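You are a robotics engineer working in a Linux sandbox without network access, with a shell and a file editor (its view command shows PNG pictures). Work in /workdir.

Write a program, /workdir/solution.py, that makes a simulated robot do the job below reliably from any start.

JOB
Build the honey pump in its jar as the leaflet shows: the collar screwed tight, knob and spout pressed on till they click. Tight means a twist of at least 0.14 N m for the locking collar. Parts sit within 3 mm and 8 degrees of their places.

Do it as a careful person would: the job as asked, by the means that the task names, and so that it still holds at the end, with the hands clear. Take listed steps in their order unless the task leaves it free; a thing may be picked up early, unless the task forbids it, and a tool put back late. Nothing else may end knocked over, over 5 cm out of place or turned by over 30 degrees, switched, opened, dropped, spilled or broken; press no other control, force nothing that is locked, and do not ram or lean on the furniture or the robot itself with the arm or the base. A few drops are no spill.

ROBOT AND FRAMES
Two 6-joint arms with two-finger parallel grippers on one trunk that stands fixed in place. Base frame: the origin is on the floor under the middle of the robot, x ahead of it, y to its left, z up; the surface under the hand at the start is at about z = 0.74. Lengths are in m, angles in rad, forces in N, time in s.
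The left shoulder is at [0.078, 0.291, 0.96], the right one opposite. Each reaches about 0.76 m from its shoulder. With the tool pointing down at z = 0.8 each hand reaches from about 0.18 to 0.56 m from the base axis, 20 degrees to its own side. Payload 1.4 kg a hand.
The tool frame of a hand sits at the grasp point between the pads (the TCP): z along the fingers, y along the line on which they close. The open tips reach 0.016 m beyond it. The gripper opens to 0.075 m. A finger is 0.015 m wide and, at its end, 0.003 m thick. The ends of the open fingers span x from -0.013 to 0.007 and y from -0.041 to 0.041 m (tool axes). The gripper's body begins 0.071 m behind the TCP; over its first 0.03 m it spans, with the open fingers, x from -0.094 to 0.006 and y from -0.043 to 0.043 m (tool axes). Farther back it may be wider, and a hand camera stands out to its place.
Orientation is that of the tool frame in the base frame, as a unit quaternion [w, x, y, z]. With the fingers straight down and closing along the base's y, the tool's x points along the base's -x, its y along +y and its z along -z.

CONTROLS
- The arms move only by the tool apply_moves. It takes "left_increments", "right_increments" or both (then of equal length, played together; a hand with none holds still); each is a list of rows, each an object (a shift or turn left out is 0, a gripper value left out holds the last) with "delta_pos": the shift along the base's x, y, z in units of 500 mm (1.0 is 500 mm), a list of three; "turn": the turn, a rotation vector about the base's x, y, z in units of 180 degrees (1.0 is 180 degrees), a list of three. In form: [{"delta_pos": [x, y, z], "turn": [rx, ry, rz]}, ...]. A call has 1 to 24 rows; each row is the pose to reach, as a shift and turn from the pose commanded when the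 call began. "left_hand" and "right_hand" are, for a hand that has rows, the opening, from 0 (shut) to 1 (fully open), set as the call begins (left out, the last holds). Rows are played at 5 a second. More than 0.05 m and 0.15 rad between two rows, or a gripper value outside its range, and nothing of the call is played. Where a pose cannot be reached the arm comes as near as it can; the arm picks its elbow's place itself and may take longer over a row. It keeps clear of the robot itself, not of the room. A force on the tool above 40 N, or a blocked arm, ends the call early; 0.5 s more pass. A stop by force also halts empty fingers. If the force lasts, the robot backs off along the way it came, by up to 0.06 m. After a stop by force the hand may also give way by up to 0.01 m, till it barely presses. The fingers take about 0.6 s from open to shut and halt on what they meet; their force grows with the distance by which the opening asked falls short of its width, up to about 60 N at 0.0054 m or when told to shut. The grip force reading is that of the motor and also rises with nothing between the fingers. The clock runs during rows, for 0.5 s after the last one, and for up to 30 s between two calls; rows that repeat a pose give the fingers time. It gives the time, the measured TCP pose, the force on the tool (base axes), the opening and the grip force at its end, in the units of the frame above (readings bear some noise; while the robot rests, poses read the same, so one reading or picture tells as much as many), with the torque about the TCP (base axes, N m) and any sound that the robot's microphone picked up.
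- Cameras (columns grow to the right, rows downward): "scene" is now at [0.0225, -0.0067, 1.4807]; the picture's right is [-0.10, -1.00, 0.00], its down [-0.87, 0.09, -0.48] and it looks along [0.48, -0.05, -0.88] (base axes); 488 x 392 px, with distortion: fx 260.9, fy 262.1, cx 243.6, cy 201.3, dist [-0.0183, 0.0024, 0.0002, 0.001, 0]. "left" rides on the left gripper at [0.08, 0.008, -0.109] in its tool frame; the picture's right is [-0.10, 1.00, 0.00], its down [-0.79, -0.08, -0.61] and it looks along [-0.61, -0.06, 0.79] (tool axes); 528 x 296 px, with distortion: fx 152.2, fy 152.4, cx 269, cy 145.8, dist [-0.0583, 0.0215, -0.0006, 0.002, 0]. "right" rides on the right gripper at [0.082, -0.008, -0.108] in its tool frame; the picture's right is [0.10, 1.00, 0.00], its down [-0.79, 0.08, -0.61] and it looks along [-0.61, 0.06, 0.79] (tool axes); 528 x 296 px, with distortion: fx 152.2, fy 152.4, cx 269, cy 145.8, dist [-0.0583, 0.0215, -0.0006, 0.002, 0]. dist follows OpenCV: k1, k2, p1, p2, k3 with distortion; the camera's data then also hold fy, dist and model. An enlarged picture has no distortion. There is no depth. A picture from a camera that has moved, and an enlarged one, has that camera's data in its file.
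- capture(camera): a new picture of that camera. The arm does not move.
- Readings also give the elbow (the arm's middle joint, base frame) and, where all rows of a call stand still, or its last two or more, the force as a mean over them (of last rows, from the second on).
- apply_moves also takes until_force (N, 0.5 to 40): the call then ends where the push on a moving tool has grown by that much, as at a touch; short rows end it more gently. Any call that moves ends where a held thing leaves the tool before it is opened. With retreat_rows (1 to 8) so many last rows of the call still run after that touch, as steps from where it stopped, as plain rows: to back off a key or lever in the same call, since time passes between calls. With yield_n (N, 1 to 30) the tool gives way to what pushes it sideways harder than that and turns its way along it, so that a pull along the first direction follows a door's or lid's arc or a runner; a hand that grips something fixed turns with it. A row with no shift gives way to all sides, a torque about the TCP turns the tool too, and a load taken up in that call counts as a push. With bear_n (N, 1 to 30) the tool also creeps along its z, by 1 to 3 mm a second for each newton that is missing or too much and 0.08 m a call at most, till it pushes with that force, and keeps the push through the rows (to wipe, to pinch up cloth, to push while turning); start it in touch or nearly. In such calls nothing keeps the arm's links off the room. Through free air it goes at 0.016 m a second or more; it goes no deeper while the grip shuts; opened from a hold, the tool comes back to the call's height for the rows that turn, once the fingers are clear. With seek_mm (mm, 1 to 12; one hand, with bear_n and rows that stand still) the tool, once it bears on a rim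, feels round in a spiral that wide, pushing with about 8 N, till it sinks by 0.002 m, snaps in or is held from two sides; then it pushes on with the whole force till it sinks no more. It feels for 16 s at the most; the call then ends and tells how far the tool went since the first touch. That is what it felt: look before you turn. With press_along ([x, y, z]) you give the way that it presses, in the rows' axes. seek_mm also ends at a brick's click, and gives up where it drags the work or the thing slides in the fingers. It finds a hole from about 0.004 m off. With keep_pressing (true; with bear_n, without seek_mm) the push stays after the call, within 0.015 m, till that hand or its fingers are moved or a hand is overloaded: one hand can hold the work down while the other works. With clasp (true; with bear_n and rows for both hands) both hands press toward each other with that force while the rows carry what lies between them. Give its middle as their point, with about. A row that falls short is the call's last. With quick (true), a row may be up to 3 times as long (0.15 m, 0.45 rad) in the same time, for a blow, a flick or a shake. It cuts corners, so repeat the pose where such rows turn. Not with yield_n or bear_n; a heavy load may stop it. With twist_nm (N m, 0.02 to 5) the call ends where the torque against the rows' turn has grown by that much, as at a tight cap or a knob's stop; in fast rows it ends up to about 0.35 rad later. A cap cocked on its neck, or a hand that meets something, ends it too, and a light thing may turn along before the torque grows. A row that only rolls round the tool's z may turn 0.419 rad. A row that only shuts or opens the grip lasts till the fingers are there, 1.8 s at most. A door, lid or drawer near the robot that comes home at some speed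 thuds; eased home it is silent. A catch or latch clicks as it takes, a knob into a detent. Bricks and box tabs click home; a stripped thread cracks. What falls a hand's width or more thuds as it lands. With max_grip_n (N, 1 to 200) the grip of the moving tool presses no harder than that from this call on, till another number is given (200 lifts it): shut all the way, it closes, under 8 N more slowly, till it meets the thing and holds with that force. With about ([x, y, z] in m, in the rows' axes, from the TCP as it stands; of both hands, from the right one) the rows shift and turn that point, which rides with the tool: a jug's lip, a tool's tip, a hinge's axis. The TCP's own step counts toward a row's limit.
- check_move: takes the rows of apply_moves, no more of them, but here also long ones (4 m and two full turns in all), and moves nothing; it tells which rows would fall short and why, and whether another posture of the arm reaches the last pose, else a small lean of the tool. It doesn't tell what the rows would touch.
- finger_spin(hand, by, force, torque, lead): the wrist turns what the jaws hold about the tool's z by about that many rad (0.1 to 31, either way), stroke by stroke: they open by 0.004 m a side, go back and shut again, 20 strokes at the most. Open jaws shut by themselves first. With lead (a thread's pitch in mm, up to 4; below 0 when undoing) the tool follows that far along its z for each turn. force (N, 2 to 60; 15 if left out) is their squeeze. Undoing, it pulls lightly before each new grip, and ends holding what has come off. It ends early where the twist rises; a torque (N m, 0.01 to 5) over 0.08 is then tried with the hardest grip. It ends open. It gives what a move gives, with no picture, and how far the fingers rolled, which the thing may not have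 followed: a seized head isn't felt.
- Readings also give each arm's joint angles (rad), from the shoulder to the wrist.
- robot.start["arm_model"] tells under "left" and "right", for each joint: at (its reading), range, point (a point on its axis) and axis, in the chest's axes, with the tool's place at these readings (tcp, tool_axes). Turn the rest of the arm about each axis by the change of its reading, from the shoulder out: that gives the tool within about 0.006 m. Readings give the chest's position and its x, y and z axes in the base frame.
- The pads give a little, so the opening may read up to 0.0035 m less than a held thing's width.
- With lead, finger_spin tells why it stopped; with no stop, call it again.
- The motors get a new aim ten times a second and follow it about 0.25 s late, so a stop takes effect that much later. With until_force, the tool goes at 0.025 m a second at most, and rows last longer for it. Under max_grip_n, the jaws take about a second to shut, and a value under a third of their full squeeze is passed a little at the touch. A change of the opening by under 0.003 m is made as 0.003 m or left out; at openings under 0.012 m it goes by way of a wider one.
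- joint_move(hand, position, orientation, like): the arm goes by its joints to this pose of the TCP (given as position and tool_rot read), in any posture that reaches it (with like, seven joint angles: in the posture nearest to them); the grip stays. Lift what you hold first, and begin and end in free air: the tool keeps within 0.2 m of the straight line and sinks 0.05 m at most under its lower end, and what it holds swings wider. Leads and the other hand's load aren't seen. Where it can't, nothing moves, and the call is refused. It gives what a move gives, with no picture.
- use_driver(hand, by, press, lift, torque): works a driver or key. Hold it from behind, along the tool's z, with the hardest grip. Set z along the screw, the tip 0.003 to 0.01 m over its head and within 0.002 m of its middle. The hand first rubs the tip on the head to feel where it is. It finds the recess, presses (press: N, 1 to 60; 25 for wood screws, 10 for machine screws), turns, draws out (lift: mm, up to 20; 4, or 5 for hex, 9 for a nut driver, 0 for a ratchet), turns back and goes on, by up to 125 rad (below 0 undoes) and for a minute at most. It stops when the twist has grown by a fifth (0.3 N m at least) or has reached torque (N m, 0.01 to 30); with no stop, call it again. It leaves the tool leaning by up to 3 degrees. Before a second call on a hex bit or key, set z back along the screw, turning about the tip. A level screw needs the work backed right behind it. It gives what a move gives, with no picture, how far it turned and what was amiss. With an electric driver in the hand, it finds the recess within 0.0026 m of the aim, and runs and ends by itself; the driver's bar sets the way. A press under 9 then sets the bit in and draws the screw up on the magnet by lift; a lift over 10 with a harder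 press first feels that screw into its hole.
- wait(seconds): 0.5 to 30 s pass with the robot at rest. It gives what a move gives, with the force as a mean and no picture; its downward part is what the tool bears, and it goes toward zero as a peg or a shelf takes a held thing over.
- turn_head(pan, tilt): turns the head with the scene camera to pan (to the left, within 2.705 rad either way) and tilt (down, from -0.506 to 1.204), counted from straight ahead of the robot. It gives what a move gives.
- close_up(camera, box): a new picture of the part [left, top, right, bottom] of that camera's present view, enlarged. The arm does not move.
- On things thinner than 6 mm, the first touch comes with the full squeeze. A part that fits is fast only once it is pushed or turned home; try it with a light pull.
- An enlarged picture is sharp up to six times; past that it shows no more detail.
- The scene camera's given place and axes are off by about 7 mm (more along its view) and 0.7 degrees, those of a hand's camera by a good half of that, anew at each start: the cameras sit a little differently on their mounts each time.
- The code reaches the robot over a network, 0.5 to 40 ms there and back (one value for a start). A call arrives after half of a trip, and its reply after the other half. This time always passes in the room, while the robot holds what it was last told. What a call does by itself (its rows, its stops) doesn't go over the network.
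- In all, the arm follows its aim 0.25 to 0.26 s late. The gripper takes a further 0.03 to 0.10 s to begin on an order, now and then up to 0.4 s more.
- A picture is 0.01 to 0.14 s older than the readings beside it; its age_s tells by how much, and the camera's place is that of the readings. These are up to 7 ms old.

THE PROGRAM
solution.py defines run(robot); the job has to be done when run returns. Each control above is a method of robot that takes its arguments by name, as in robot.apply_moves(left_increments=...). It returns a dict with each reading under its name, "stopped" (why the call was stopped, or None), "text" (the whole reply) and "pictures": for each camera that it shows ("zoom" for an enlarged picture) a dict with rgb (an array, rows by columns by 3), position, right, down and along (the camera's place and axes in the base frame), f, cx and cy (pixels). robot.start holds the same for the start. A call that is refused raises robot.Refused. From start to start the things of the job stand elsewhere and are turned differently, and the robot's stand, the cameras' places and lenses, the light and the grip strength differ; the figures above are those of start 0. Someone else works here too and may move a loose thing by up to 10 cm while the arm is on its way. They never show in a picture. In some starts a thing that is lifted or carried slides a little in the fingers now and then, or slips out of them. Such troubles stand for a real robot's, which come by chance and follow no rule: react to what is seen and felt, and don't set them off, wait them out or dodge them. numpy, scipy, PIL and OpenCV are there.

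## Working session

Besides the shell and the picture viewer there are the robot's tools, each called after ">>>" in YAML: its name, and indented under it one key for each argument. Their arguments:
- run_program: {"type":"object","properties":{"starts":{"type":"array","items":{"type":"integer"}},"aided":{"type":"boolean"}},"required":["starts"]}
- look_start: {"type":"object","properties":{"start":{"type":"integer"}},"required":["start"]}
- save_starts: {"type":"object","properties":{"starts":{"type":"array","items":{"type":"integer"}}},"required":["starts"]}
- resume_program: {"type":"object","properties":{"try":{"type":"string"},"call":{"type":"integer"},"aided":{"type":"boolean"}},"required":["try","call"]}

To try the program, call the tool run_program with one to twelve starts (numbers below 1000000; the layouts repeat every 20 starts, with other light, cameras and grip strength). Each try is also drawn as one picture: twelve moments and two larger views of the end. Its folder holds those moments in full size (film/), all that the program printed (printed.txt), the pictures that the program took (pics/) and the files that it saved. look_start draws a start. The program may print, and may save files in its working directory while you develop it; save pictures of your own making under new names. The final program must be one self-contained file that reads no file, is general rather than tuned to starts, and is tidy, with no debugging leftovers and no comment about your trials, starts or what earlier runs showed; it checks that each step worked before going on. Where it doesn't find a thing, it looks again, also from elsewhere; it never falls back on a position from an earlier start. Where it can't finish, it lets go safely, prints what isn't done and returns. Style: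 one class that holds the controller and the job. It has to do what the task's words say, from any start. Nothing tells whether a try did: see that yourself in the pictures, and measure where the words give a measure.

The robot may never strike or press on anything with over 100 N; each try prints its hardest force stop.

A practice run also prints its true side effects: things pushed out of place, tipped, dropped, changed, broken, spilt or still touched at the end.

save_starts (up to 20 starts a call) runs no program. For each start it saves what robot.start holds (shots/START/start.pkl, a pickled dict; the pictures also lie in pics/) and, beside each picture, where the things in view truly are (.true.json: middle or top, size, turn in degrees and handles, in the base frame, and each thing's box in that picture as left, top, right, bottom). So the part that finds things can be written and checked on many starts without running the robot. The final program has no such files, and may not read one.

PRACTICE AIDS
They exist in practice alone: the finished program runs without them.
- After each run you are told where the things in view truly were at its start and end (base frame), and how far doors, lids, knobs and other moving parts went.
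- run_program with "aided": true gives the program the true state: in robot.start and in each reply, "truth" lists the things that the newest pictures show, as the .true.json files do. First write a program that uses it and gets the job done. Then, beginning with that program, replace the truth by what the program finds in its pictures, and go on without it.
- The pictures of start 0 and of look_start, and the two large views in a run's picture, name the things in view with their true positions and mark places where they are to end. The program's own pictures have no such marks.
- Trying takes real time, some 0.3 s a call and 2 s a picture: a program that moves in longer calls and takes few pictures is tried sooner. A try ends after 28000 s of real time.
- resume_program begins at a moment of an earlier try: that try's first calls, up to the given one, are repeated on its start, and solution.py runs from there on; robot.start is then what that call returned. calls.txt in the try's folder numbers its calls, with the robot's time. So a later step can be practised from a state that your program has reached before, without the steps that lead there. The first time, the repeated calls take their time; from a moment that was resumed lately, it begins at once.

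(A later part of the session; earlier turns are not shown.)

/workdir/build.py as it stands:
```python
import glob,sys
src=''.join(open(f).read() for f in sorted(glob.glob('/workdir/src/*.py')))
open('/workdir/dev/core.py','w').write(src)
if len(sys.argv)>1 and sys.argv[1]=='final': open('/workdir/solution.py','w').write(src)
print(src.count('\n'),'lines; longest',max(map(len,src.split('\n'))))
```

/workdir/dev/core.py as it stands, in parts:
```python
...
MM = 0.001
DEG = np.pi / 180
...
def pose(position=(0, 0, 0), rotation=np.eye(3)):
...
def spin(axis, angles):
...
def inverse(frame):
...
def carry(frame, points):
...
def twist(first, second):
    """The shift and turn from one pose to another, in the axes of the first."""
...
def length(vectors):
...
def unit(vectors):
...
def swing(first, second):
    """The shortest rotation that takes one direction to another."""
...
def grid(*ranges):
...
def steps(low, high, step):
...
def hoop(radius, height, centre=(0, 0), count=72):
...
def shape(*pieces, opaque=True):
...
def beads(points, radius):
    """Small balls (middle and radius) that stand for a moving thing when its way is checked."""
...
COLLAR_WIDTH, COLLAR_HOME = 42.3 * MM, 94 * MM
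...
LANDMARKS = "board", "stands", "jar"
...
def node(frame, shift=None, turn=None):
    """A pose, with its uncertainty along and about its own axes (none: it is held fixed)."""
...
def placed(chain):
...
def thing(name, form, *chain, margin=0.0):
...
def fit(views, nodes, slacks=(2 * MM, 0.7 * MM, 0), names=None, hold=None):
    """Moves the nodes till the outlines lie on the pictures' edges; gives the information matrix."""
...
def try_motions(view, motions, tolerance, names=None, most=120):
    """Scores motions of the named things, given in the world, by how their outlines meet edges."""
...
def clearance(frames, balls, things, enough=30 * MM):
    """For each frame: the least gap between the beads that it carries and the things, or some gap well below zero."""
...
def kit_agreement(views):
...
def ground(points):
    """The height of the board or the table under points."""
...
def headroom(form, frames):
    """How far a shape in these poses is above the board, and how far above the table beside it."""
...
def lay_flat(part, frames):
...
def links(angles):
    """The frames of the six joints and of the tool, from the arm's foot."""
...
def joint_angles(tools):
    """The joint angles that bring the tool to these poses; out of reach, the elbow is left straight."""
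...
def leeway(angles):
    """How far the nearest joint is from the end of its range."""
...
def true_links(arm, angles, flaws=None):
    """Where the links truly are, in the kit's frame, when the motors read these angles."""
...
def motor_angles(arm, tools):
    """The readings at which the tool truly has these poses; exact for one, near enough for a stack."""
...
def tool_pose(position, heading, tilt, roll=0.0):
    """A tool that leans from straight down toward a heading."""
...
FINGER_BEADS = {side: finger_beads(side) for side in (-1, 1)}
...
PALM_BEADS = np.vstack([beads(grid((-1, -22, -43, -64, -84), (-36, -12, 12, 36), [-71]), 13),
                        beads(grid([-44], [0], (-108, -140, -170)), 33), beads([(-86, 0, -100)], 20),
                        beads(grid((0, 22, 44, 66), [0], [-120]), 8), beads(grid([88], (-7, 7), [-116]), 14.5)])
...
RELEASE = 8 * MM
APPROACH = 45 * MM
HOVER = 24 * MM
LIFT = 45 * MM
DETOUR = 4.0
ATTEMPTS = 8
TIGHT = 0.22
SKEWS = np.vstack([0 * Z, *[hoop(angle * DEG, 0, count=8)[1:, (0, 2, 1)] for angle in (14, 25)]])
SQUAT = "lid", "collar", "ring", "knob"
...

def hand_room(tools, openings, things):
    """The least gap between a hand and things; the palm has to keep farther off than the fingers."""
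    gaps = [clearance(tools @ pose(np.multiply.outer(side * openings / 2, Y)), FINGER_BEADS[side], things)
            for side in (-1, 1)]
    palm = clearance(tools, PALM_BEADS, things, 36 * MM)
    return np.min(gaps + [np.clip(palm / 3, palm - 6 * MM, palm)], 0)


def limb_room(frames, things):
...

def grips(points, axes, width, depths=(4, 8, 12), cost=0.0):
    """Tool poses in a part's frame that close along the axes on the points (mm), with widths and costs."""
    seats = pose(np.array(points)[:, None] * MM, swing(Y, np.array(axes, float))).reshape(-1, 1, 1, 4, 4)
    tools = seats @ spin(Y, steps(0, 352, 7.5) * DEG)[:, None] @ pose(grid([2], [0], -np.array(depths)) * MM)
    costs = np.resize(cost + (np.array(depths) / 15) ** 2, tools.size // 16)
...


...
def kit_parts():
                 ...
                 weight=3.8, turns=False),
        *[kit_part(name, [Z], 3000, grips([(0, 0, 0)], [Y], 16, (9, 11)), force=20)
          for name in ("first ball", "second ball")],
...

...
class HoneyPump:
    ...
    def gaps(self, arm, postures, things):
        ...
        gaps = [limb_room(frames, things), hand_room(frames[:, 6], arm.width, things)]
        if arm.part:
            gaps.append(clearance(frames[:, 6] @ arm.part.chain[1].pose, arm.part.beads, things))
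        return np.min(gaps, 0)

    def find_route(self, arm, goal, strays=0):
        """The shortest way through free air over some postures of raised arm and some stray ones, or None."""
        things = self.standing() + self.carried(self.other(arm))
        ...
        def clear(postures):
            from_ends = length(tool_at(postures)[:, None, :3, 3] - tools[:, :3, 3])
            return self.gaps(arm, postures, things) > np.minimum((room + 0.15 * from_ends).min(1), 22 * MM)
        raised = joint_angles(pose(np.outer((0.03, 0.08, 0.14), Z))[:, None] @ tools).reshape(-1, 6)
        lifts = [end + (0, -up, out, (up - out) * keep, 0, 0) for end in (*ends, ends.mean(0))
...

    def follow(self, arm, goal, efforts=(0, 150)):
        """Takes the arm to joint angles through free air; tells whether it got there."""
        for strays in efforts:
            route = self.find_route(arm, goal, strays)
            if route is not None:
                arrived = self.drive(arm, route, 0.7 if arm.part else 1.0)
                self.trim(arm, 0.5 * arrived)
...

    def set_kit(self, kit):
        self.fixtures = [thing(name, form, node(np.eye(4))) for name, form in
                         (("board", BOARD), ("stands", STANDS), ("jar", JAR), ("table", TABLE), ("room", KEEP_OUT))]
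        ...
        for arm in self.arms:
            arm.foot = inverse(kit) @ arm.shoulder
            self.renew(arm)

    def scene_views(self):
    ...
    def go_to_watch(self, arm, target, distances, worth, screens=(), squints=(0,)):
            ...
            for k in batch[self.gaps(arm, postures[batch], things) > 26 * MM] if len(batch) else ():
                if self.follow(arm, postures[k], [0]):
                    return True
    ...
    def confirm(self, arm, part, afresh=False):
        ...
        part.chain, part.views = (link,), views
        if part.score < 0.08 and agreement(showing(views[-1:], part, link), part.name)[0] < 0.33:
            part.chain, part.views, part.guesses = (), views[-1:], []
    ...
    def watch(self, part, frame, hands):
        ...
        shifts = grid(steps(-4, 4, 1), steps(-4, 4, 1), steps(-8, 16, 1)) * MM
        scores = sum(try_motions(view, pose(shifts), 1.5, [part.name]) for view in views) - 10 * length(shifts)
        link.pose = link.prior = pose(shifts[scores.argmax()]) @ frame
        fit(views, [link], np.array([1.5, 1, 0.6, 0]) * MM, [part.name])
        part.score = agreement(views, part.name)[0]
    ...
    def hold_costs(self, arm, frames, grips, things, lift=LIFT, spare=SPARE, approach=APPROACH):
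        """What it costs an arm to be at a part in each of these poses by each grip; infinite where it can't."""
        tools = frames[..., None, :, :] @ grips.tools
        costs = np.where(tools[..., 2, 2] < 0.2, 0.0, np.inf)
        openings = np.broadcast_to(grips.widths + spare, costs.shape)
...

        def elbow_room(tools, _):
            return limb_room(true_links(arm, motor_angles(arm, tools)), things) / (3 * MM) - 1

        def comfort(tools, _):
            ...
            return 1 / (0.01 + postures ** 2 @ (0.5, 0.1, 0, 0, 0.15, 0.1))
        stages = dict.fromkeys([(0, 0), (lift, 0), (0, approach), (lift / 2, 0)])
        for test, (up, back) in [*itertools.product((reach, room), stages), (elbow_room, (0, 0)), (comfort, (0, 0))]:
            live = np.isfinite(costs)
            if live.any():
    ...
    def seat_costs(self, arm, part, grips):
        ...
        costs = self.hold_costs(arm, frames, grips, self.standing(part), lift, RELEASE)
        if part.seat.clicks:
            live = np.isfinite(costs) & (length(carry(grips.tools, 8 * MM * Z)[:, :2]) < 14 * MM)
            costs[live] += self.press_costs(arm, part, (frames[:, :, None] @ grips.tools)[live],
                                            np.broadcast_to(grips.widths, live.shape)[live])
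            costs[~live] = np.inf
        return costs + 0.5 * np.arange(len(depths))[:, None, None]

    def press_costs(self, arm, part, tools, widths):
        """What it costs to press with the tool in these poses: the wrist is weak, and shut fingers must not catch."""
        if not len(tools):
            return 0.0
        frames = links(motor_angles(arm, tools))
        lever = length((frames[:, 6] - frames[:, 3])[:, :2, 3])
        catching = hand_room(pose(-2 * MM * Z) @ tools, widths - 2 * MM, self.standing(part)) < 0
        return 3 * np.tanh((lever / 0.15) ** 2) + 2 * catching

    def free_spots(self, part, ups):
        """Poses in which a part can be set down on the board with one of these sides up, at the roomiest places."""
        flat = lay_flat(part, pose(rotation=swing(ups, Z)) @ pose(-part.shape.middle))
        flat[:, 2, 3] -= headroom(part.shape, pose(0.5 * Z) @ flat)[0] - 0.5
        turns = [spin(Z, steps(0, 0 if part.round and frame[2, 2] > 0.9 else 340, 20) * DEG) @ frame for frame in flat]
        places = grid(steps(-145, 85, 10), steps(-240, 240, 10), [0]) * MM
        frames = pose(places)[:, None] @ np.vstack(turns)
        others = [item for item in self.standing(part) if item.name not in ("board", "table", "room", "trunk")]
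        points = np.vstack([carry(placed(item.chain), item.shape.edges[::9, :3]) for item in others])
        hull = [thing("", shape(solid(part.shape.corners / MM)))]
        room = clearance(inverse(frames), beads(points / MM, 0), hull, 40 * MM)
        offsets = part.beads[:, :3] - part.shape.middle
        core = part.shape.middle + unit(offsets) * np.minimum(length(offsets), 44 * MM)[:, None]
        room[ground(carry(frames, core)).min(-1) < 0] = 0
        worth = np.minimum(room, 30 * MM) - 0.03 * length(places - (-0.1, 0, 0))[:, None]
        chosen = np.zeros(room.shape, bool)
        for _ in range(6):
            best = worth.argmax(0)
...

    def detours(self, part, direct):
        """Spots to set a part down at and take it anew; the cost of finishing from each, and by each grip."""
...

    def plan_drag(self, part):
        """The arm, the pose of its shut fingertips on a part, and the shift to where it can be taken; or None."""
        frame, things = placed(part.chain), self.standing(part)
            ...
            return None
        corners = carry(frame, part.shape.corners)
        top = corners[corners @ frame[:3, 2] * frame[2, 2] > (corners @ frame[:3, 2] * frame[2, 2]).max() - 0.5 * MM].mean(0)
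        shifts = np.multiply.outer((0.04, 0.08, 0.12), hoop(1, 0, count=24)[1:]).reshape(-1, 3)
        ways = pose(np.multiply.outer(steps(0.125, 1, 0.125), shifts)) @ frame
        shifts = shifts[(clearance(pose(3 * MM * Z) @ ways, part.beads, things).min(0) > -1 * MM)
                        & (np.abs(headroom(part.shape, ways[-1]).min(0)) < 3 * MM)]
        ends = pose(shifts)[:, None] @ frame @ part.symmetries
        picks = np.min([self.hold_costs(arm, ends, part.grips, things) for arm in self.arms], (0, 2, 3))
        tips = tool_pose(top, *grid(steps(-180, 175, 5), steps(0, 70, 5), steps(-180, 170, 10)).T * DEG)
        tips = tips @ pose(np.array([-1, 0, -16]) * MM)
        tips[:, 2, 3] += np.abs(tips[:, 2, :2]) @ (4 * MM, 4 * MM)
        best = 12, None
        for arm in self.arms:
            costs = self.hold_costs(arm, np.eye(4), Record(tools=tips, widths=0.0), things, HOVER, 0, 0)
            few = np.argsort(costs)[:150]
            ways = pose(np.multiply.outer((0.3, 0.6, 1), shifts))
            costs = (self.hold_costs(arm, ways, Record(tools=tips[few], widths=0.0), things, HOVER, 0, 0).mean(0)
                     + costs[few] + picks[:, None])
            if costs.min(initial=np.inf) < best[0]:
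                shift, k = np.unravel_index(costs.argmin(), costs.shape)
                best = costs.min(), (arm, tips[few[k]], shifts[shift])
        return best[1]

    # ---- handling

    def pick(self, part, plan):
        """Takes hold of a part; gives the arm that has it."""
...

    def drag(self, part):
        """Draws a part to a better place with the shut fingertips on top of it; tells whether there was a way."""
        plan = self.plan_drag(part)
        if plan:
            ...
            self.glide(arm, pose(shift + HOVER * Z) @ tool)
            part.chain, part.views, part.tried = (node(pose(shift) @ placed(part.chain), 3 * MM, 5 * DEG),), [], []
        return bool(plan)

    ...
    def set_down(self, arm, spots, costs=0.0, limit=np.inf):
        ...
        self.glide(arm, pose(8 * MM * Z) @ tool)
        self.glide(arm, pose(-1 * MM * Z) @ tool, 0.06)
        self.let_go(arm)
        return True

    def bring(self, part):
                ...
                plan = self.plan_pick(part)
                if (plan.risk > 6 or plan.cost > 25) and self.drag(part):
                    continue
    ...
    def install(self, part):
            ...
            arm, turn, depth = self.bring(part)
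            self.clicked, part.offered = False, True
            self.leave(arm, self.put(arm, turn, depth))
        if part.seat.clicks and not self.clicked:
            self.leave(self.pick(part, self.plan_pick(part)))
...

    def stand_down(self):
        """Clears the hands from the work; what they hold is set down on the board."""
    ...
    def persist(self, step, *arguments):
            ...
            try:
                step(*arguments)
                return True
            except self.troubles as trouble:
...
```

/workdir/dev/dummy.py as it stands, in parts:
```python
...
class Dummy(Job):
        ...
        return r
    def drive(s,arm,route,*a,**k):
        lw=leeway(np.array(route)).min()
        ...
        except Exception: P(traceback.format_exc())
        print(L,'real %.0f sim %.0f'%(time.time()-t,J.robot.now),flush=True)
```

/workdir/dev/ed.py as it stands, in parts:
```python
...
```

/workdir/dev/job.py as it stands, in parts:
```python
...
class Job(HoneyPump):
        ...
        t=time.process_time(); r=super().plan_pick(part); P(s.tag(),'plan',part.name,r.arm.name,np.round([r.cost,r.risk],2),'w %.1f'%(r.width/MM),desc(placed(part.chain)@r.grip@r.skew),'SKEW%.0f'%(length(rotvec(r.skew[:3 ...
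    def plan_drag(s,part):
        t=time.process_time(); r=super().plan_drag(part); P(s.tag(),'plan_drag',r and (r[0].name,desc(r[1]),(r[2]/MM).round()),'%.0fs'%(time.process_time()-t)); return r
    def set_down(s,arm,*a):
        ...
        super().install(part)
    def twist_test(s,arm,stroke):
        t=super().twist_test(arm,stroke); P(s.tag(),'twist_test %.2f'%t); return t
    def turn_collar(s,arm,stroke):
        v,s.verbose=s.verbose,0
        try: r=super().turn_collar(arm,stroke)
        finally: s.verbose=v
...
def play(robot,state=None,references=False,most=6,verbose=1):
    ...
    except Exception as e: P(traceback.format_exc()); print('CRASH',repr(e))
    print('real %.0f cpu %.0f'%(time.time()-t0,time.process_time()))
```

```bash
cd /workdir/dev; cat > /tmp/e1.py <<'E'
from ed import sub, cut
# ---- planning
sub('j_plan','''        tools = frames[..., None, :, :] @ grips.tools
        costs = np.where(''','''        if frames.ndim > 2 and len(frames) > 1 and frames.size * len(grips.tools) > 16 * 100000:
            return np.concatenate([self.hold_costs(arm, half, grips, things, lift, spare, approach)
                                   for half in np.array_split(frames, 2)])
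        tools = frames[..., None, :, :] @ grips.tools
        costs = np.where(''')
sub('j_plan','''        def elbow_room(tools, _):
            return limb_room(true_links(arm, motor_angles(arm, tools)), things) / (3 * MM) - 1
''','''        def shut_room(tools, openings):
            return 3 * finger_room(tools, openings - spare - 1 * MM, things) / MM + 3

        def elbow_room(tools, _):
            return limb_room(true_links(arm, motor_angles(arm, tools)), things) / MM - 3
''')
sub('j_plan','''        stages = dict.fromkeys([(0, 0), (lift, 0), (0, approach), (lift / 2, 0)])
        for test, (up, back) in [*itertools.product((reach, room), stages), (elbow_room, (0, 0)), (comfort, (0, 0))]:
''','''        ends = [*dict.fromkeys([(0, 0), (lift, 0), (0, approach)])]
        tests = [*itertools.product((reach, room), [*ends, (lift / 2, 0)]), *itertools.product([elbow_room], ends),
                 (shut_room, (0, 0)), (comfort, (0, 0))]
        for test, (up, back) in tests:
''')
cut('j_plan','''        if part.seat.clicks:
            live = np.isfinite(costs) & (''','''    def detours(''','''        if part.seat.clicks:
            costs[..., length(carry(grips.tools, 8 * MM * Z)[:, :2]) > 14 * MM] = np.inf
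        live = np.isfinite(costs)
        if live.any():
            postures = motor_angles(arm, (frames[:, :, None] @ grips.tools)[live])
            frames = links(postures)
            lever = length((frames[:, 6] - frames[:, 3])[:, :2, 3])
            costs[live] += 0.2 / leeway(postures) + 3 * np.tanh((lever / 0.15) ** 2) * part.seat.clicks
        return costs + 0.5 * np.arange(len(depths))[:, None, None]

    def free_spots(self, part, ups):
        """Poses in which a part can be set down on the board with one of these sides up, at the roomiest places."""
        flat = lay_flat(part, pose(rotation=swing(ups, Z)) @ pose(-part.shape.middle))
        flat[:, 2, 3] -= headroom(part.shape, pose(0.5 * Z) @ flat)[0] - 0.5
        turns = [spin(Z, steps(0, 0 if part.round and frame[2, 2] > 0.9 else 340, 20) * DEG) @ frame for frame in flat]
        others = [item for item in self.standing(part) if item.name not in ("board", "table", "room", "trunk")]
        room = cv2.distanceTransform(1 - footprint(others, 90), cv2.DIST_L2, 5) * CELL
        places = grid(steps(-90, 90, 1), steps(-90, 90, 1), [0]) * CELL
        appeal = self.chance.normal(0, 1 * MM, len(places)) - 0.03 * length(places - (-0.1, 0, 0))
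        offsets = part.beads[:, :3] - part.shape.middle
        core = part.shape.middle + unit(offsets) * np.minimum(length(offsets), 44 * MM)[:, None]
        spots = []
        for turn in np.vstack(turns):
            gaps = cv2.erode(room, footprint([thing("", part.shape, node(turn))], 25)).ravel()
            on_board = ground(places + carry(turn, core).min(0)) + ground(places + carry(turn, core).max(0)) == 0
            worth = np.where(on_board & (gaps > 11 * MM), np.minimum(gaps, 35 * MM) + appeal, -np.inf)
            for _ in range(6):
                if np.isfinite(worth.max()):
                    spots.append(pose(places[worth.argmax()]) @ turn)
                    worth[length(places - places[worth.argmax()]) < 70 * MM] = -np.inf
        return np.reshape(spots, (-1, 4, 4))

''')
cut('j_plan','''        corners = carry(frame, part.shape.corners)
        top = ''',None,'''        corners = carry(frame, part.shape.corners)
        heights = corners @ frame[:3, 2] * frame[2, 2]
        top = corners[heights > heights.max() - 0.5 * MM].mean(0)
        shifts = np.multiply.outer((0.04, 0.08, 0.12), hoop(1, 0, count=24)[1:]).reshape(-1, 3)
        ways = pose(np.multiply.outer(steps(0.125, 1, 0.125), shifts)) @ frame
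        shifts = shifts[(clearance(pose(3 * MM * Z) @ ways, part.beads, things).min(0) > -1 * MM)
                        & (np.abs(headroom(part.shape, ways[-1]).min(0)) < 3 * MM)]
        ends = pose(shifts)[:, None] @ frame @ part.symmetries
        picks = np.min([self.hold_costs(arm, ends, part.grips, things) for arm in self.arms], (0, 2, 3))
        best = limit, None
        for arm in self.arms:
            leans = grid(steps(-180, 175, 5), steps(0, 70, 5), steps(-180, 170, 10)) * DEG
            for _ in range(3):
                tips = tool_pose(top, *leans.T) @ pose(np.array([-1, 0, -16]) * MM)
                tips[:, 2, 3] += np.abs(tips[:, 2, :2]) @ (4 * MM, 4 * MM)
                costs = self.hold_costs(arm, np.eye(4), Record(tools=tips, widths=0.0), things, HOVER, 0, 0)
                few = np.argsort(costs)[:150]
                leans = np.repeat(leans[few], 30, 0) + self.chance.normal(0, 2 * DEG, (4500, 3))
            ways = pose(np.multiply.outer((0.3, 0.6, 1), shifts))
            costs = (self.hold_costs(arm, ways, Record(tools=tips[few], widths=0.0), things, HOVER, 0, 0).mean(0)
                     + costs[few] + picks[:, None])
            if costs.min(initial=np.inf) < best[0]:
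                shift, k = np.unravel_index(costs.argmin(), costs.shape)
                best = costs.min(), (arm, tips[few[k]], shifts[shift])
        return best[1]
''')
sub('j_plan','''    def plan_drag(self, part):
        """The arm, the pose of its shut fingertips on a part, and the shift to where it can be taken; or None."""''','''    def plan_drag(self, part, limit):
        """The arm, the pose of its shut fingertips on a part, and the shift to where it can be taken; or None."""''')
sub('f_grips','''def hand_room(tools, openings, things):
    """The least gap between a hand and things; the palm has to keep farther off than the fingers."""
    gaps = [clearance(tools @ pose(np.multiply.outer(side * openings / 2, Y)), FINGER_BEADS[side], things)
            for side in (-1, 1)]
    palm = clearance(tools, PALM_BEADS, things, 36 * MM)
    return np.min(gaps + [np.clip(palm / 3, palm - 6 * MM, palm)], 0)
''','''def finger_room(tools, openings, things):
    return np.min([clearance(tools @ pose(np.multiply.outer(side * openings / 2, Y)), FINGER_BEADS[side], things)
                   for side in (-1, 1)], 0)


def hand_room(tools, openings, things):
    """The least gap between a hand and things; the palm has to keep farther off than the fingers."""
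    palm = clearance(tools, PALM_BEADS, things, 36 * MM)
    return np.minimum(finger_room(tools, openings, things), np.clip(palm / 3, palm - 6 * MM, palm))
''')
sub('f_grips','''def grips(points, axes, width, depths=(4, 8, 12), cost=0.0):''','''def footprint(things, reach):
    """A map of what things cover, seen from above, that reaches so many cells from the origin."""
    covered = np.zeros((2 * reach + 1,) * 2, np.uint8)
    for item in things:
        for piece in item.shape.solids:
            cells = np.round(carry(placed(item.chain), piece.corners)[:, 1::-1] / CELL + reach).astype(np.int32)
            cv2.fillConvexPoly(covered, cv2.convexHull(cells), 1)
    return covered


def grips(points, axes, width, depths=(4, 8, 12), cost=0.0, aside=-2):''')
sub('f_grips','pose(grid([2], [0], -np.array(depths)) * MM)','pose(-grid([aside], [0], depths) * MM)')
sub('f_grips','grips([(0, 0, 0)], [Y], 16, (9, 11)), force=20)','grips([(0, 0, 0)], [Y], 16, (9, 11.5), aside=0.5), force=10)')
sub('f_grips','DETOUR = 4.0\n','CELL = 4 * MM\nDETOUR = 4.0\n')
sub('f_grips','TIGHT = 0.22\n','TIGHT = 0.26\n')
# ---- routes
sub('g_control','def find_route(self, arm, goal, strays=0):','def find_route(self, arm, goal, strays, margin):')
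sub('g_control','''np.minimum((room + 0.15 * from_ends).min(1), 22 * MM)
        raised = joint_angles(pose(np.outer((0.03, 0.08, 0.14), Z))[:, None] @ tools).reshape(-1, 6)''','''np.minimum((room + margin * from_ends / 0.15).min(1), margin)
        upward = np.vstack([Z, *hoop(0.5, 1, count=6)[1:6 * bool(strays) + 1]])
        raised = pose(np.multiply.outer((0.03, 0.08, 0.14), upward)[:, :, None]) @ tools
        raised = joint_angles(raised).reshape(-1, 6)''')
sub('g_control','''    def follow(self, arm, goal, efforts=(0, 150)):
        """Takes the arm to joint angles through free air; tells whether it got there."""
        for strays in efforts:
            route = self.find_route(arm, goal, strays)
            if route is not None:
                arrived = self.drive(arm, route, 0.7 if arm.part else 1.0)''','''    def follow(self, arm, goal, efforts=3):
        """Takes the arm to joint angles through free air; tells whether it got there."""
        for strays, margin, pace in ((0, 22 * MM, 1), (150, 22 * MM, 1), (150, 8 * MM, 0.4))[:efforts]:
            route = self.find_route(arm, goal, strays, margin)
            if route is not None:
                arrived = self.drive(arm, route, pace * (0.7 if arm.part else 1))''')
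sub('h_look','self.follow(arm, postures[k], [0])','self.follow(arm, postures[k], 1)')
# ---- the board may shift
sub('h_look','''    def set_kit(self, kit):
''','''    def follow_kit(self):
        """The board is not fixed to the table; if it has shifted, the arms and the camera are set anew in its frame."""
        views, shift = self.scene_views(), node(np.eye(4), np.array([8, 8, 0.01]) * MM, np.array([0.01, 0.01, 2]) * DEG)
        for view in views:
            view.chain = shift, *view.chain
        fit(views, [shift], np.array([8, 5, 3, 2, 1, 0]) * MM, LANDMARKS)
        moved = length(twist(np.eye(4), shift.pose) * np.repeat([1, 0.2], 3))
        if kit_agreement(views) < 0.35:
            self.find_kit()
        elif moved > 1.2 * MM:
            self.scene.chain = node(placed(views[0].chain), 0.5 * MM, 0.05 * DEG),
            for arm in self.arms:
                arm.doubt[:6, :6] += np.diag(min(moved, 10 * MM) * np.array([1, 1, 0, 0, 0, 2])) ** 2
            self.set_kit(self.arms[0].shoulder @ inverse(shift.pose @ self.arms[0].foot))

    def set_kit(self, kit):
''')
# ---- watching
sub('i_survey','''        scores = sum(try_motions(view, pose(shifts), 1.5, [part.name]) for view in views) - 10 * length(shifts)
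        link.pose = link.prior = pose(shifts[scores.argmax()]) @ frame
''','''        scores = sum(try_motions(view, pose(shifts), 1.5, [part.name]) for view in views) - length(shifts * (30, 30, 8))
        link.pose, link.prior = pose(shifts[scores.argmax()] * [(1, 1, 1), Z]) @ frame
''')
sub('i_survey','part.name)[0] < 0.33:','part.name)[0] < 0.29:')
# ---- dragging
sub('k_handle','''    def drag(self, part):''','''    def drag(self, part, limit):''')
sub('k_handle','plan = self.plan_drag(part)','plan = self.plan_drag(part, limit)')
sub('k_handle','''            part.chain, part.views, part.tried = (node(pose(shift) @ placed(part.chain), 3 * MM, 5 * DEG),), [], []
''','''            part.guesses = list(pose(np.outer((0, 1), shift)) @ placed(part.chain))
            part.chain, part.views, part.tried = (), [], []
''')
sub('l_job','if (plan.risk > 6 or plan.cost > 25) and self.drag(part):','if (plan.risk > 7 or plan.cost > 26) and self.drag(part, max(12, plan.risk)):')
sub('l_job','''        self.glide(arm, pose(-1 * MM * Z) @ tool, 0.06)
''','''        self.glide(arm, pose(-1 * MM * Z) @ tool, 0.06)
        if arm.tool.pose[2, 3] > tool[2, 3] + 8 * MM:
            raise RuntimeError(f"the {part.name} did not come down on the board")
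''')
cut('l_job','    def twist_test(','    def stand_down(','''    def turn_collar(self, arm, stroke, pace, force, most):
        """One stroke and the way back with open fingers; gives the twist at its end, infinite if it was stopped."""
        self.grasp(arm, COLLAR_WIDTH, force)
        arm.push = 4.0
        free = self.drive(arm, stroke[::2], pace, twist_nm=most)
        felt = self.reply[arm.name + "_ft_torque"][2] if free else np.inf
        arm.push = 0.0
        self.set_fingers(arm, COLLAR_WIDTH + RELEASE)
        reached = length(stroke - arm.angles).argmin()
        self.drive(arm, [*stroke[reached:0:-2], stroke[0]])
        return felt

    def tighten(self, collar):
        """Screws the collar down; once it resists, it has to stand a slow turn with a hard grip as well."""
        arm, grips = self.plan_strokes()
        self.set_fingers(arm, COLLAR_WIDTH + RELEASE)
        home = pose(np.r_[self.rest_pose(collar)[:2, 3], COLLAR_HOME])
        self.travel(arm, home @ grips[0] @ pose(-APPROACH * Z))
        self.look(arm, home[:3, 3], 50 * MM)
        self.close_in(arm, home @ grips[0], grips[0, :3, 2])
        stroke = np.array([motor_angles(arm, home @ grip) for grip in grips])
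        for _ in range(350 // len(stroke)):
            if (self.turn_collar(arm, stroke, 0.9, 28, 0.2) > 0.6 * TIGHT
                    and self.turn_collar(arm, stroke[:9], 0.25, 45, TIGHT) > TIGHT):
                break
        else:
            raise RuntimeError("the collar does not come tight")
        self.back_off(arm, COLLAR_WIDTH + RELEASE)
        collar.seat.height = COLLAR_HOME
        if not self.seated(collar):
            raise RuntimeError("the collar is tight, but not down on the lid")

''')
sub('l_job','''                if arm.part:
                    self.lift(arm)
                    self.set_down(arm, self.free_spots(arm.part, arm.part.rests))
                elif self.gaps(arm, arm.angles[None], self.standing())[0] < 10 * MM:
                    self.back_off(arm, arm.width + RELEASE)
''','''                close = self.gaps(arm, arm.angles[None], self.standing())[0] < 12 * MM
                if arm.part:
                    if close:
                        self.lift(arm)
                    self.set_down(arm, self.free_spots(arm.part, arm.part.rests))
                elif close:
                    self.back_off(arm, arm.width + RELEASE)
''')
sub('l_job','''            try:
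                step(*arguments)''','''            try:
                if self.scene.chain and step != self.find_kit:
                    self.follow_kit()
                step(*arguments)''')
sub('l_job','''            self.clicked, part.offered = False, True
''','''            self.clicked, part.offered = False, True
            self.follow_kit()
''')
E
python3 /tmp/e1.py && cd .. && python3 build.py && grep -n "press_costs" src/*.py dev/job.py dev/dummy.py
```

```text
Traceback (most recent call last):
  File "/tmp/e1.py", line 1, in <module>
    from ed import sub, cut
ModuleNotFoundError: No module named 'ed'
```

```bash
cd /workdir/dev; export PYTHONPATH=/workdir/dev; python3 /tmp/e1.py && cat > /tmp/e2.py <<'E'
from ed import sub, cut
sub('h_look','''            for arm in self.arms:
                arm.doubt[:6, :6] += np.diag(min(moved, 10 * MM) * np.array([1, 1, 0, 0, 0, 2])) ** 2
''','')
sub('h_look','''            arm.foot = inverse(kit) @ arm.shoulder
''','''            arm.foot = inverse(kit) @ arm.shoulder
            arm.doubt[:6, :6] += np.diag([3 * MM, 3 * MM, 0, 0, 0, 0.4 * DEG]) ** 2
''')
sub('h_look','''        moved = length(twist(np.eye(4), shift.pose) * np.repeat([1, 0.2], 3))
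''','')
sub('h_look','elif moved > 1.2 * MM:','elif length(twist(np.eye(4), shift.pose) * np.repeat([1, 0.2], 3)) > 1.2 * MM:')
sub('h_look','''        for arm in self.arms:
            self.jump(arm, arm.rest)
''','''        for arm in self.arms:
            if self.fixtures:
                self.park(arm)
            else:
                self.jump(arm, arm.rest)
''')
E
python3 /tmp/e2.py; cd ..; python3 - <<'E'
import re
s=open('dev/job.py').read()
s=s.replace("def plan_drag(s,part):\n        t=time.process_time(); r=super().plan_drag(part)","def plan_drag(s,part,limit):\n        t=time.process_time(); r=super().plan_drag(part,limit)")
s=s.replace('''    def twist_test(s,arm,stroke):
        t=super().twist_test(arm,stroke); P(s.tag(),'twist_test %.2f'%t); return t
    def turn_collar(s,arm,stroke):''','''    def follow_kit(s):
        was=s.scene.chain[0]; super().follow_kit()
        if s.scene.chain[0] is not was: P(s.tag(),'KIT MOVED',mm(twist(np.eye(4),s.scene.chain[0].prior@inverse(was.prior))))
    def find_route(s,arm,goal,strays,margin):
        t=time.process_time(); r=super().find_route(arm,goal,strays,margin); t=time.process_time()-t
        if strays: P(s.tag(),'   route',arm.name,margin,r is not None,'%.1fs'%t,arm.angles.round(2),goal.round(2),(s.gaps(arm,np.array([arm.angles,goal]),s.standing())/MM).round())
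        return r
    def turn_collar(s,arm,stroke,*a):''').replace("super().turn_collar(arm,stroke)","super().turn_collar(arm,stroke,*a)")
s=s.replace("print('real %.0f cpu %.0f'%(time.time()-t0,time.process_time()))","import resource; print('real %.0f cpu %.0f mem %.0f'%(time.time()-t0,time.process_time(),resource.getrusage(0).ru_maxrss/1e3))")
open('dev/job.py','w').write(s)
s=open('dev/dummy.py').read()
s=s.replace("def turn_collar(s,arm,stroke):\n        HoneyPump.turn_collar(s,arm,stroke)","def turn_collar(s,arm,stroke,*a):\n        HoneyPump.turn_collar(s,arm,stroke,*a)")
a=s.index("    def twist_test"); b=s.index("    def drive(")
s=s[:a]+'''    def follow_kit(s): pass
    def drag(s,part,limit):
        r=super().drag(part,limit)
        if r: s.real[part.name]=part.guesses[1]
        return r
'''+s[b:]
s=s.replace("print(L,'real %.0f sim %.0f'%(time.time()-t,J.robot.now),flush=True)","import resource; print(L,'real %.0f sim %.0f mem %.0f'%(time.time()-t,J.robot.now,resource.getrusage(0).ru_maxrss/1e3),flush=True)")
open('dev/dummy.py','w').write(s)
E
python3 build.py; export OMP_NUM_THREADS=1 OPENBLAS_NUM_THREADS=1; cat dev/dsum; (python3 dev/dummy.py 16 17 4 1 > /tmp/o1 2>&1 & python3 dev/dummy.py 2 14 12 9 > /tmp/o2 2>&1; wait); cat /tmp/o1 /tmp/o2; dev/dsum 16 17 4 1 2 14 12 9
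```

```text
2060 lines; longest 133
#!/bin/bash
for L in "$@"; do echo "== $L $(tail -1 /tmp/dummy$L.txt | cut -c1-50)"; grep -h "plan\|set_down\|TROUBLE\|route\|LEEWAY\|press\|peer \[\]\|Error" /tmp/dummy$L.txt | sed 's/  */ /g; s/\[ /[/g; s/(np.float64(inf),)//' | awk '!(/TROUBLE/ && seen++>0)' | grep -v "plan.*\[[0-3]\.[0-9]* *[0-9.]* *\]" | cut -c1-125; done
Traceback (most recent call last):
  File "/workdir/dev/dummy.py", line 3, in <module>
    from job import *
  File "/workdir/dev/job.py", line 3, in <module>
    from kit import *
  File "/workdir/dev/kit.py", line 4, in <module>
    import core
  File "/workdir/dev/core.py", line 12, in <module>
    import cv2
ModuleNotFoundError: No module named 'cv2'
Traceback (most recent call last):
  File "/workdir/dev/dummy.py", line 3, in <module>
    from job import *
  File "/workdir/dev/job.py", line 3, in <module>
    from kit import *
  File "/workdir/dev/kit.py", line 4, in <module>
    import core
  File "/workdir/dev/core.py", line 12, in <module>
    import cv2
ModuleNotFoundError: No module named 'cv2'
== 16 [296] DONE install_spout t=0
[9] plan body left [7.08 0.6 ] w 31.6 tilt 45 head -43 at [98.2 265.9 0. ] [-0. -0. -102.6] 7s
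[21] set_down True [35. 240. -1.] [0. -0. -40.] 
[74] plan spring right [7.35 5.51] w 22.0 tilt 46 head -7 SKEW14 at [125.8 103.3 -3.2] [0.98 0.19 0. ] 23s
[110] plan lid right [8.65 0.58] w 48.8 tilt 24 head -18 at [40. -201.3 0. ] [-0. 0. 162.2] 1s
[123] set_down True [-135. 40. -1.] [-0. -0. -120.] 
 press lever 54 most push 33 [0.38 0.66 1.15 0.94 0.06 -0.14]
[267] plan spout right [11.77 0.98] w 25.0 tilt 16 head 79 at [-192.9 -226.2 -1.6] [-42.8 69.2 -95.9] 13s
[279] set_down True [-181.5 -71.2 11.1] [16.3 -108.4 142.8] 
[280] plan spout right [5.51 1.33] w 25.0 tilt 31 head 110 at [-181.5 -71.2 11.1] [16.3 -108.4 142.8] 0s
 press lever 149 most push 21 [-0.04 0.87 1.3 1. 0.79 1.52]
== 17 [118] FAILED install_lid t=276
[103] TROUBLE install_lid RuntimeError('no hand can get at the lid') plan_pick < pick < bring < install
== 4 [292] DONE install_spout t=574
[9] plan body left [16. 1.7] w 24.5 tilt 47 head 23 at [136.9 224.5 5.2] [-105.5 -36.1 -105.5] 8s
[22] set_down True [-197.6 -85.8 18.2] [116.4 -20.5 116.4] 
[25] plan body right [8.49 1.02] w 31.6 tilt 14 head 160 at [-197.6 -85.8 18.2] [116.4 -20.5 116.4] 7s
[39] set_down True [-145. -105. -1.] [-0. -0. -120.] 
[242] plan ring right [4.18 1.5 ] w 23.6 tilt 15 head 27 at [-191.3 -23.7 -3. ] [0. -0. -1.] 1s
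 press lever 54 most push 33 [0.38 0.66 1.15 0.94 0.06 -0.14]
[276] plan spout right [5.67 1.11] w 25.0 tilt 45 head -59 at [-39.2 -202.5 15.6] [-102.2 -28.2 21.6] 0s
 press lever 167 most push 17 [-0.08 0.98 1.28 1.01 1.05 1.42]
== 1 [396] DONE install_spout t=770
[9] plan body left [6.61 0.42] w 31.6 tilt 61 head -19 at [105.3 168.5 0. ] [-0. 0. 161.4] 3s
[21] set_down True [-115. -30. -1.] [0. -0. 100.] 
[118] plan lid right [20.21 0.51] w 48.8 tilt 24 head 3 at [-18. -227.2 0. ] [-0. -0. -177.2] 1s
[130] set_down True [-10. -165. -1.] [-0. -0. -120.] 
[131] plan lid right [14.68 0.64] w 9.5 tilt 38 head -30 at [-10. -165. -1.] [-0. -0. -120.] 1s
 route 150 False 10.1s
[138] TROUBLE install_lid RuntimeError('the right arm did not get through') travel < set_down < bring < install
[144] set_down True [-10. -165. -1.] [-0. -0. -120.] ()
[146] plan lid right [14.68 0.64] w 9.5 tilt 38 head -30 at [-10. -165. -1.] [-0. -0. -120.] 1s
 route 150 False 10.5s
[159] set_down True [-10. -165. -1.] [-0. -0. -120.] ()
[161] plan lid right [14.68 0.64] w 9.5 tilt 38 head -30 at [-10. -165. -1.] [-0. -0. -120.] 1s
 route 0 False 2.0s
 route 150 False 10.4s
[174] set_down True [-10. -165. -1.] [-0. -0. -120.] ()
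[176] plan lid right [14.68 0.64] w 9.5 tilt 38 head -30 at [-10. -165. -1.] [-0. -0. -120.] 1s
 route 150 True 6.0s
[189] set_down True [-115. -15. -1.] [0. -0. -40.] 
[190] plan lid left [9.41 0.99] w 48.8 tilt 45 head -40 at [-115. -15. -1.] [0. -0. -40.] 1s
 route 150 True 5.3s
[205] set_down True [80. 240. -1.] [0. -0. 20.] 
[315] plan ring right [12.45 1.29] w 23.6 tilt 15 head -12 at [-185. -220.8 -3. ] [0. -0. -1.] 1s
[327] set_down True [-145. 165. 10.] [0. 0. -1.] 
[329] plan ring right [7.8 5.27] w 23.6 tilt 45 head -30 at [-145. 165. 10.] [0. 0. -1.] 1s
 press lever 85 most push 32 [0.43 0.84 0.88 0.89 0.05 -0.08]
[367] plan spout right [11.92 0.67] w 25.0 tilt 8 head -161 at [-174.8 -164.8 15.6] [-89.8 64. -49. ] 10s
[379] set_down True [-180.1 -77.2 14.6] [0. -142.9 109.4] 
[380] plan spout right [5.52 1.01] w 25.0 tilt 45 head 90 at [-180.1 -77.2 14.6] [0. -142.9 109.4] 0s
 press lever 166 most push 17 [0.03 1.14 0.96 0.98 1.05 1.63]
== 2 [309] DONE install_spout t=621
[61] plan spring left [4.22 1.46] w 22.0 tilt 38 head -3 at [116. 195. -3.] [1. -0.02 0. ] 1s
[95] plan lid right [11.46 1.19] w 9.5 tilt 45 head -26 at [73.9 -213.3 0. ] [0. 0. 63.8] 1s
[107] set_down True [-145. -120. -1.] [0. -0. 80.] 
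[108] plan lid left [5.37 2.34] w 9.5 tilt 82 head -10 at [-145. -120. -1.] [0. -0. 80.] 0s
 route 150 True 2.9s
[129] plan collar left [inf inf] w 42.3 tilt 180 head 155 at [140.8 -21.5 -14. ] [-0. 0. 1.] 20s
[129] plan_drag ('right', 'tilt 45 head 40', array([-0., -120., 0.])) 1s
 route 150 True 1.4s
[229] plan ring right [12.24 1.14] w 23.6 tilt 8 head -0 at [-40.8 -232.1 11. ] [0. 0. -1.] 20s
[241] set_down True [-145. -90. 10.] [0. 0. -1.] 
[242] plan ring left [8.13 5.24] w 23.6 tilt 45 head 30 at [-145. -90. 10.] [0. 0. -1.] 21s
[262] plan knob left [4.62 1.7 ] w 38.0 tilt 27 head -64 at [-172.6 17.1 -3.6] [-0.62 -0.07 0.78] 1s
 press lever 111 most push 32 [-0.44 0.76 1.05 0.69 -0.21 0.28]
[279] plan spout left [14.09 1.03] w 25.0 tilt 37 head 18 at [-96.6 -47.6 15.6] [-89.3 65. -49.8] 23s
[292] set_down True [-173.6 -66. 14.6] [-23.3 -132. 101.1] 
[294] plan spout right [7.63 0.96] w 25.0 tilt 53 head 70 at [-173.6 -66. 14.6] [-23.3 -132. 101.1] 24s
 press lever 166 most push 21 [0.24 1.09 0.98 0.76 0.89 1.95]
== 14 [300] DONE install_spout t=588
[94] plan lid right [9.64 0.8 ] w 9.5 tilt 38 head -14 at [76.5 -175.3 0. ] [-0. -0. -103.8] 2s
[107] set_down True [-130. -0. -1.] [-0. -0. -100.] 
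[222] plan ring left [11.56 1.02] w 23.6 tilt 8 head 2 at [-185.7 89.8 -14. ] [-0. 0. 1.] 20s
[234] set_down True [-145. 75. -1.] [-0. -0. 1.] 
[235] plan ring left [7.54 4.86] w 23.6 tilt 45 head 45 at [-145. 75. -1.] [-0. -0. 1.] 19s
[253] plan knob right [15.65 1.12] w 38.0 tilt 53 head -14 at [-127.3 -318.7 8.9] [0. -0. -1.] 29s
[266] set_down True [-123.8 -82.6 17.9] [0.77 -0.64 0. ] 
[267] plan knob right [5.06 1.29] w 38.0 tilt 27 head 108 at [-123.8 -82.6 17.9] [0.77 -0.64 0. ] 1s
 press lever 206 most push 16 [0.61 0.72 1.52 -0.28 0.16 -0.07]
[285] plan spout right [7.27 1.03] w 25.0 tilt 4 head -94 at [-190.5 -161.8 -1.3] [-59.2 44.6 -71.8] 23s
 press lever 162 most push 30 [0.36 1.04 1.02 0.37 1.05 -0.79]
== 12 [311] DONE install_spout t=602
[8] plan body left [6.15 0.56] w 31.6 tilt 60 head 31 at [99.8 242.2 0. ] [-0. 0. 151.5] 4s
 route 150 True 0.8s
[20] set_down True [80. 240. -1.] [0. -0. 80.] 
[59] plan second ball left [11.07 2.37] w 16.0 tilt 0 head 46 at [0.2 217.9 7.9] [-0. -0. 1.] 1s
[71] set_down True [-145. 75. 6.9] [-0. -0. 1.] 
[72] plan second ball right [4.06 1.86] w 16.0 tilt 30 head -30 at [-145. 75. 6.9] [-0. -0. 1.] 0s
[128] plan lid right [7.83 0.43] w 48.8 tilt 31 head 3 at [70. -165.3 0. ] [-0. 0. -177.1] 2s
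 route 150 True 5.4s
[141] set_down True [-145. 15. -1.] [-0. -0. -80.] 
[253] plan ring right [10.98 1.1 ] w 23.6 tilt 0 head 179 at [-98. -291.2 -14. ] [-0. -0. 1.] 2s
[265] set_down True [-130. -75. -1.] [-0. -0. 1.] 
[266] plan ring right [4.57 1.68] w 23.6 tilt 30 head -60 at [-130. -75. -1.] [-0. -0. 1.] 1s
 press lever 83 most push 33 [0.53 0.73 1.06 0.83 0.13 -0.22]
[296] plan spout right [8.47 1.88] w 25.0 tilt 27 head 68 at [-216.4 -191.4 2.2] [-47.8 -131.1 98.4] 12s
 press lever 201 most push 20 [0.18 0.72 2.01 -0.88 1.11 -0.27]
== 9 [272] DONE install_spout t=0
[100] plan lid right [8.67 0.84] w 9.5 tilt 23 head -53 at [49.1 -195.3 0. ] [-0. -0. -142.8] 1s
[113] set_down True [-145. -50. -1.] [0. -0. -60.] 
[240] plan knob right [5.16 2.18] w 38.0 tilt 37 head 40 SKEW0 at [129.9 -47.7 -13.4] [0.1 -0.13 0.99] 0s
 press lever 79 most push 33 [0.14 0.59 1.29 0.97 0.6 -1.08]
[256] plan spout right [11.09 6.5 ] w 25.0 tilt 60 head 33 at [-179. -226.4 4.3] [-57.7 -106.8 81.8] 13s
[256] plan_drag None 0s
 press lever 151 most push 21 [-0.14 0.93 1.21 1.15 0.78 1.37]
```

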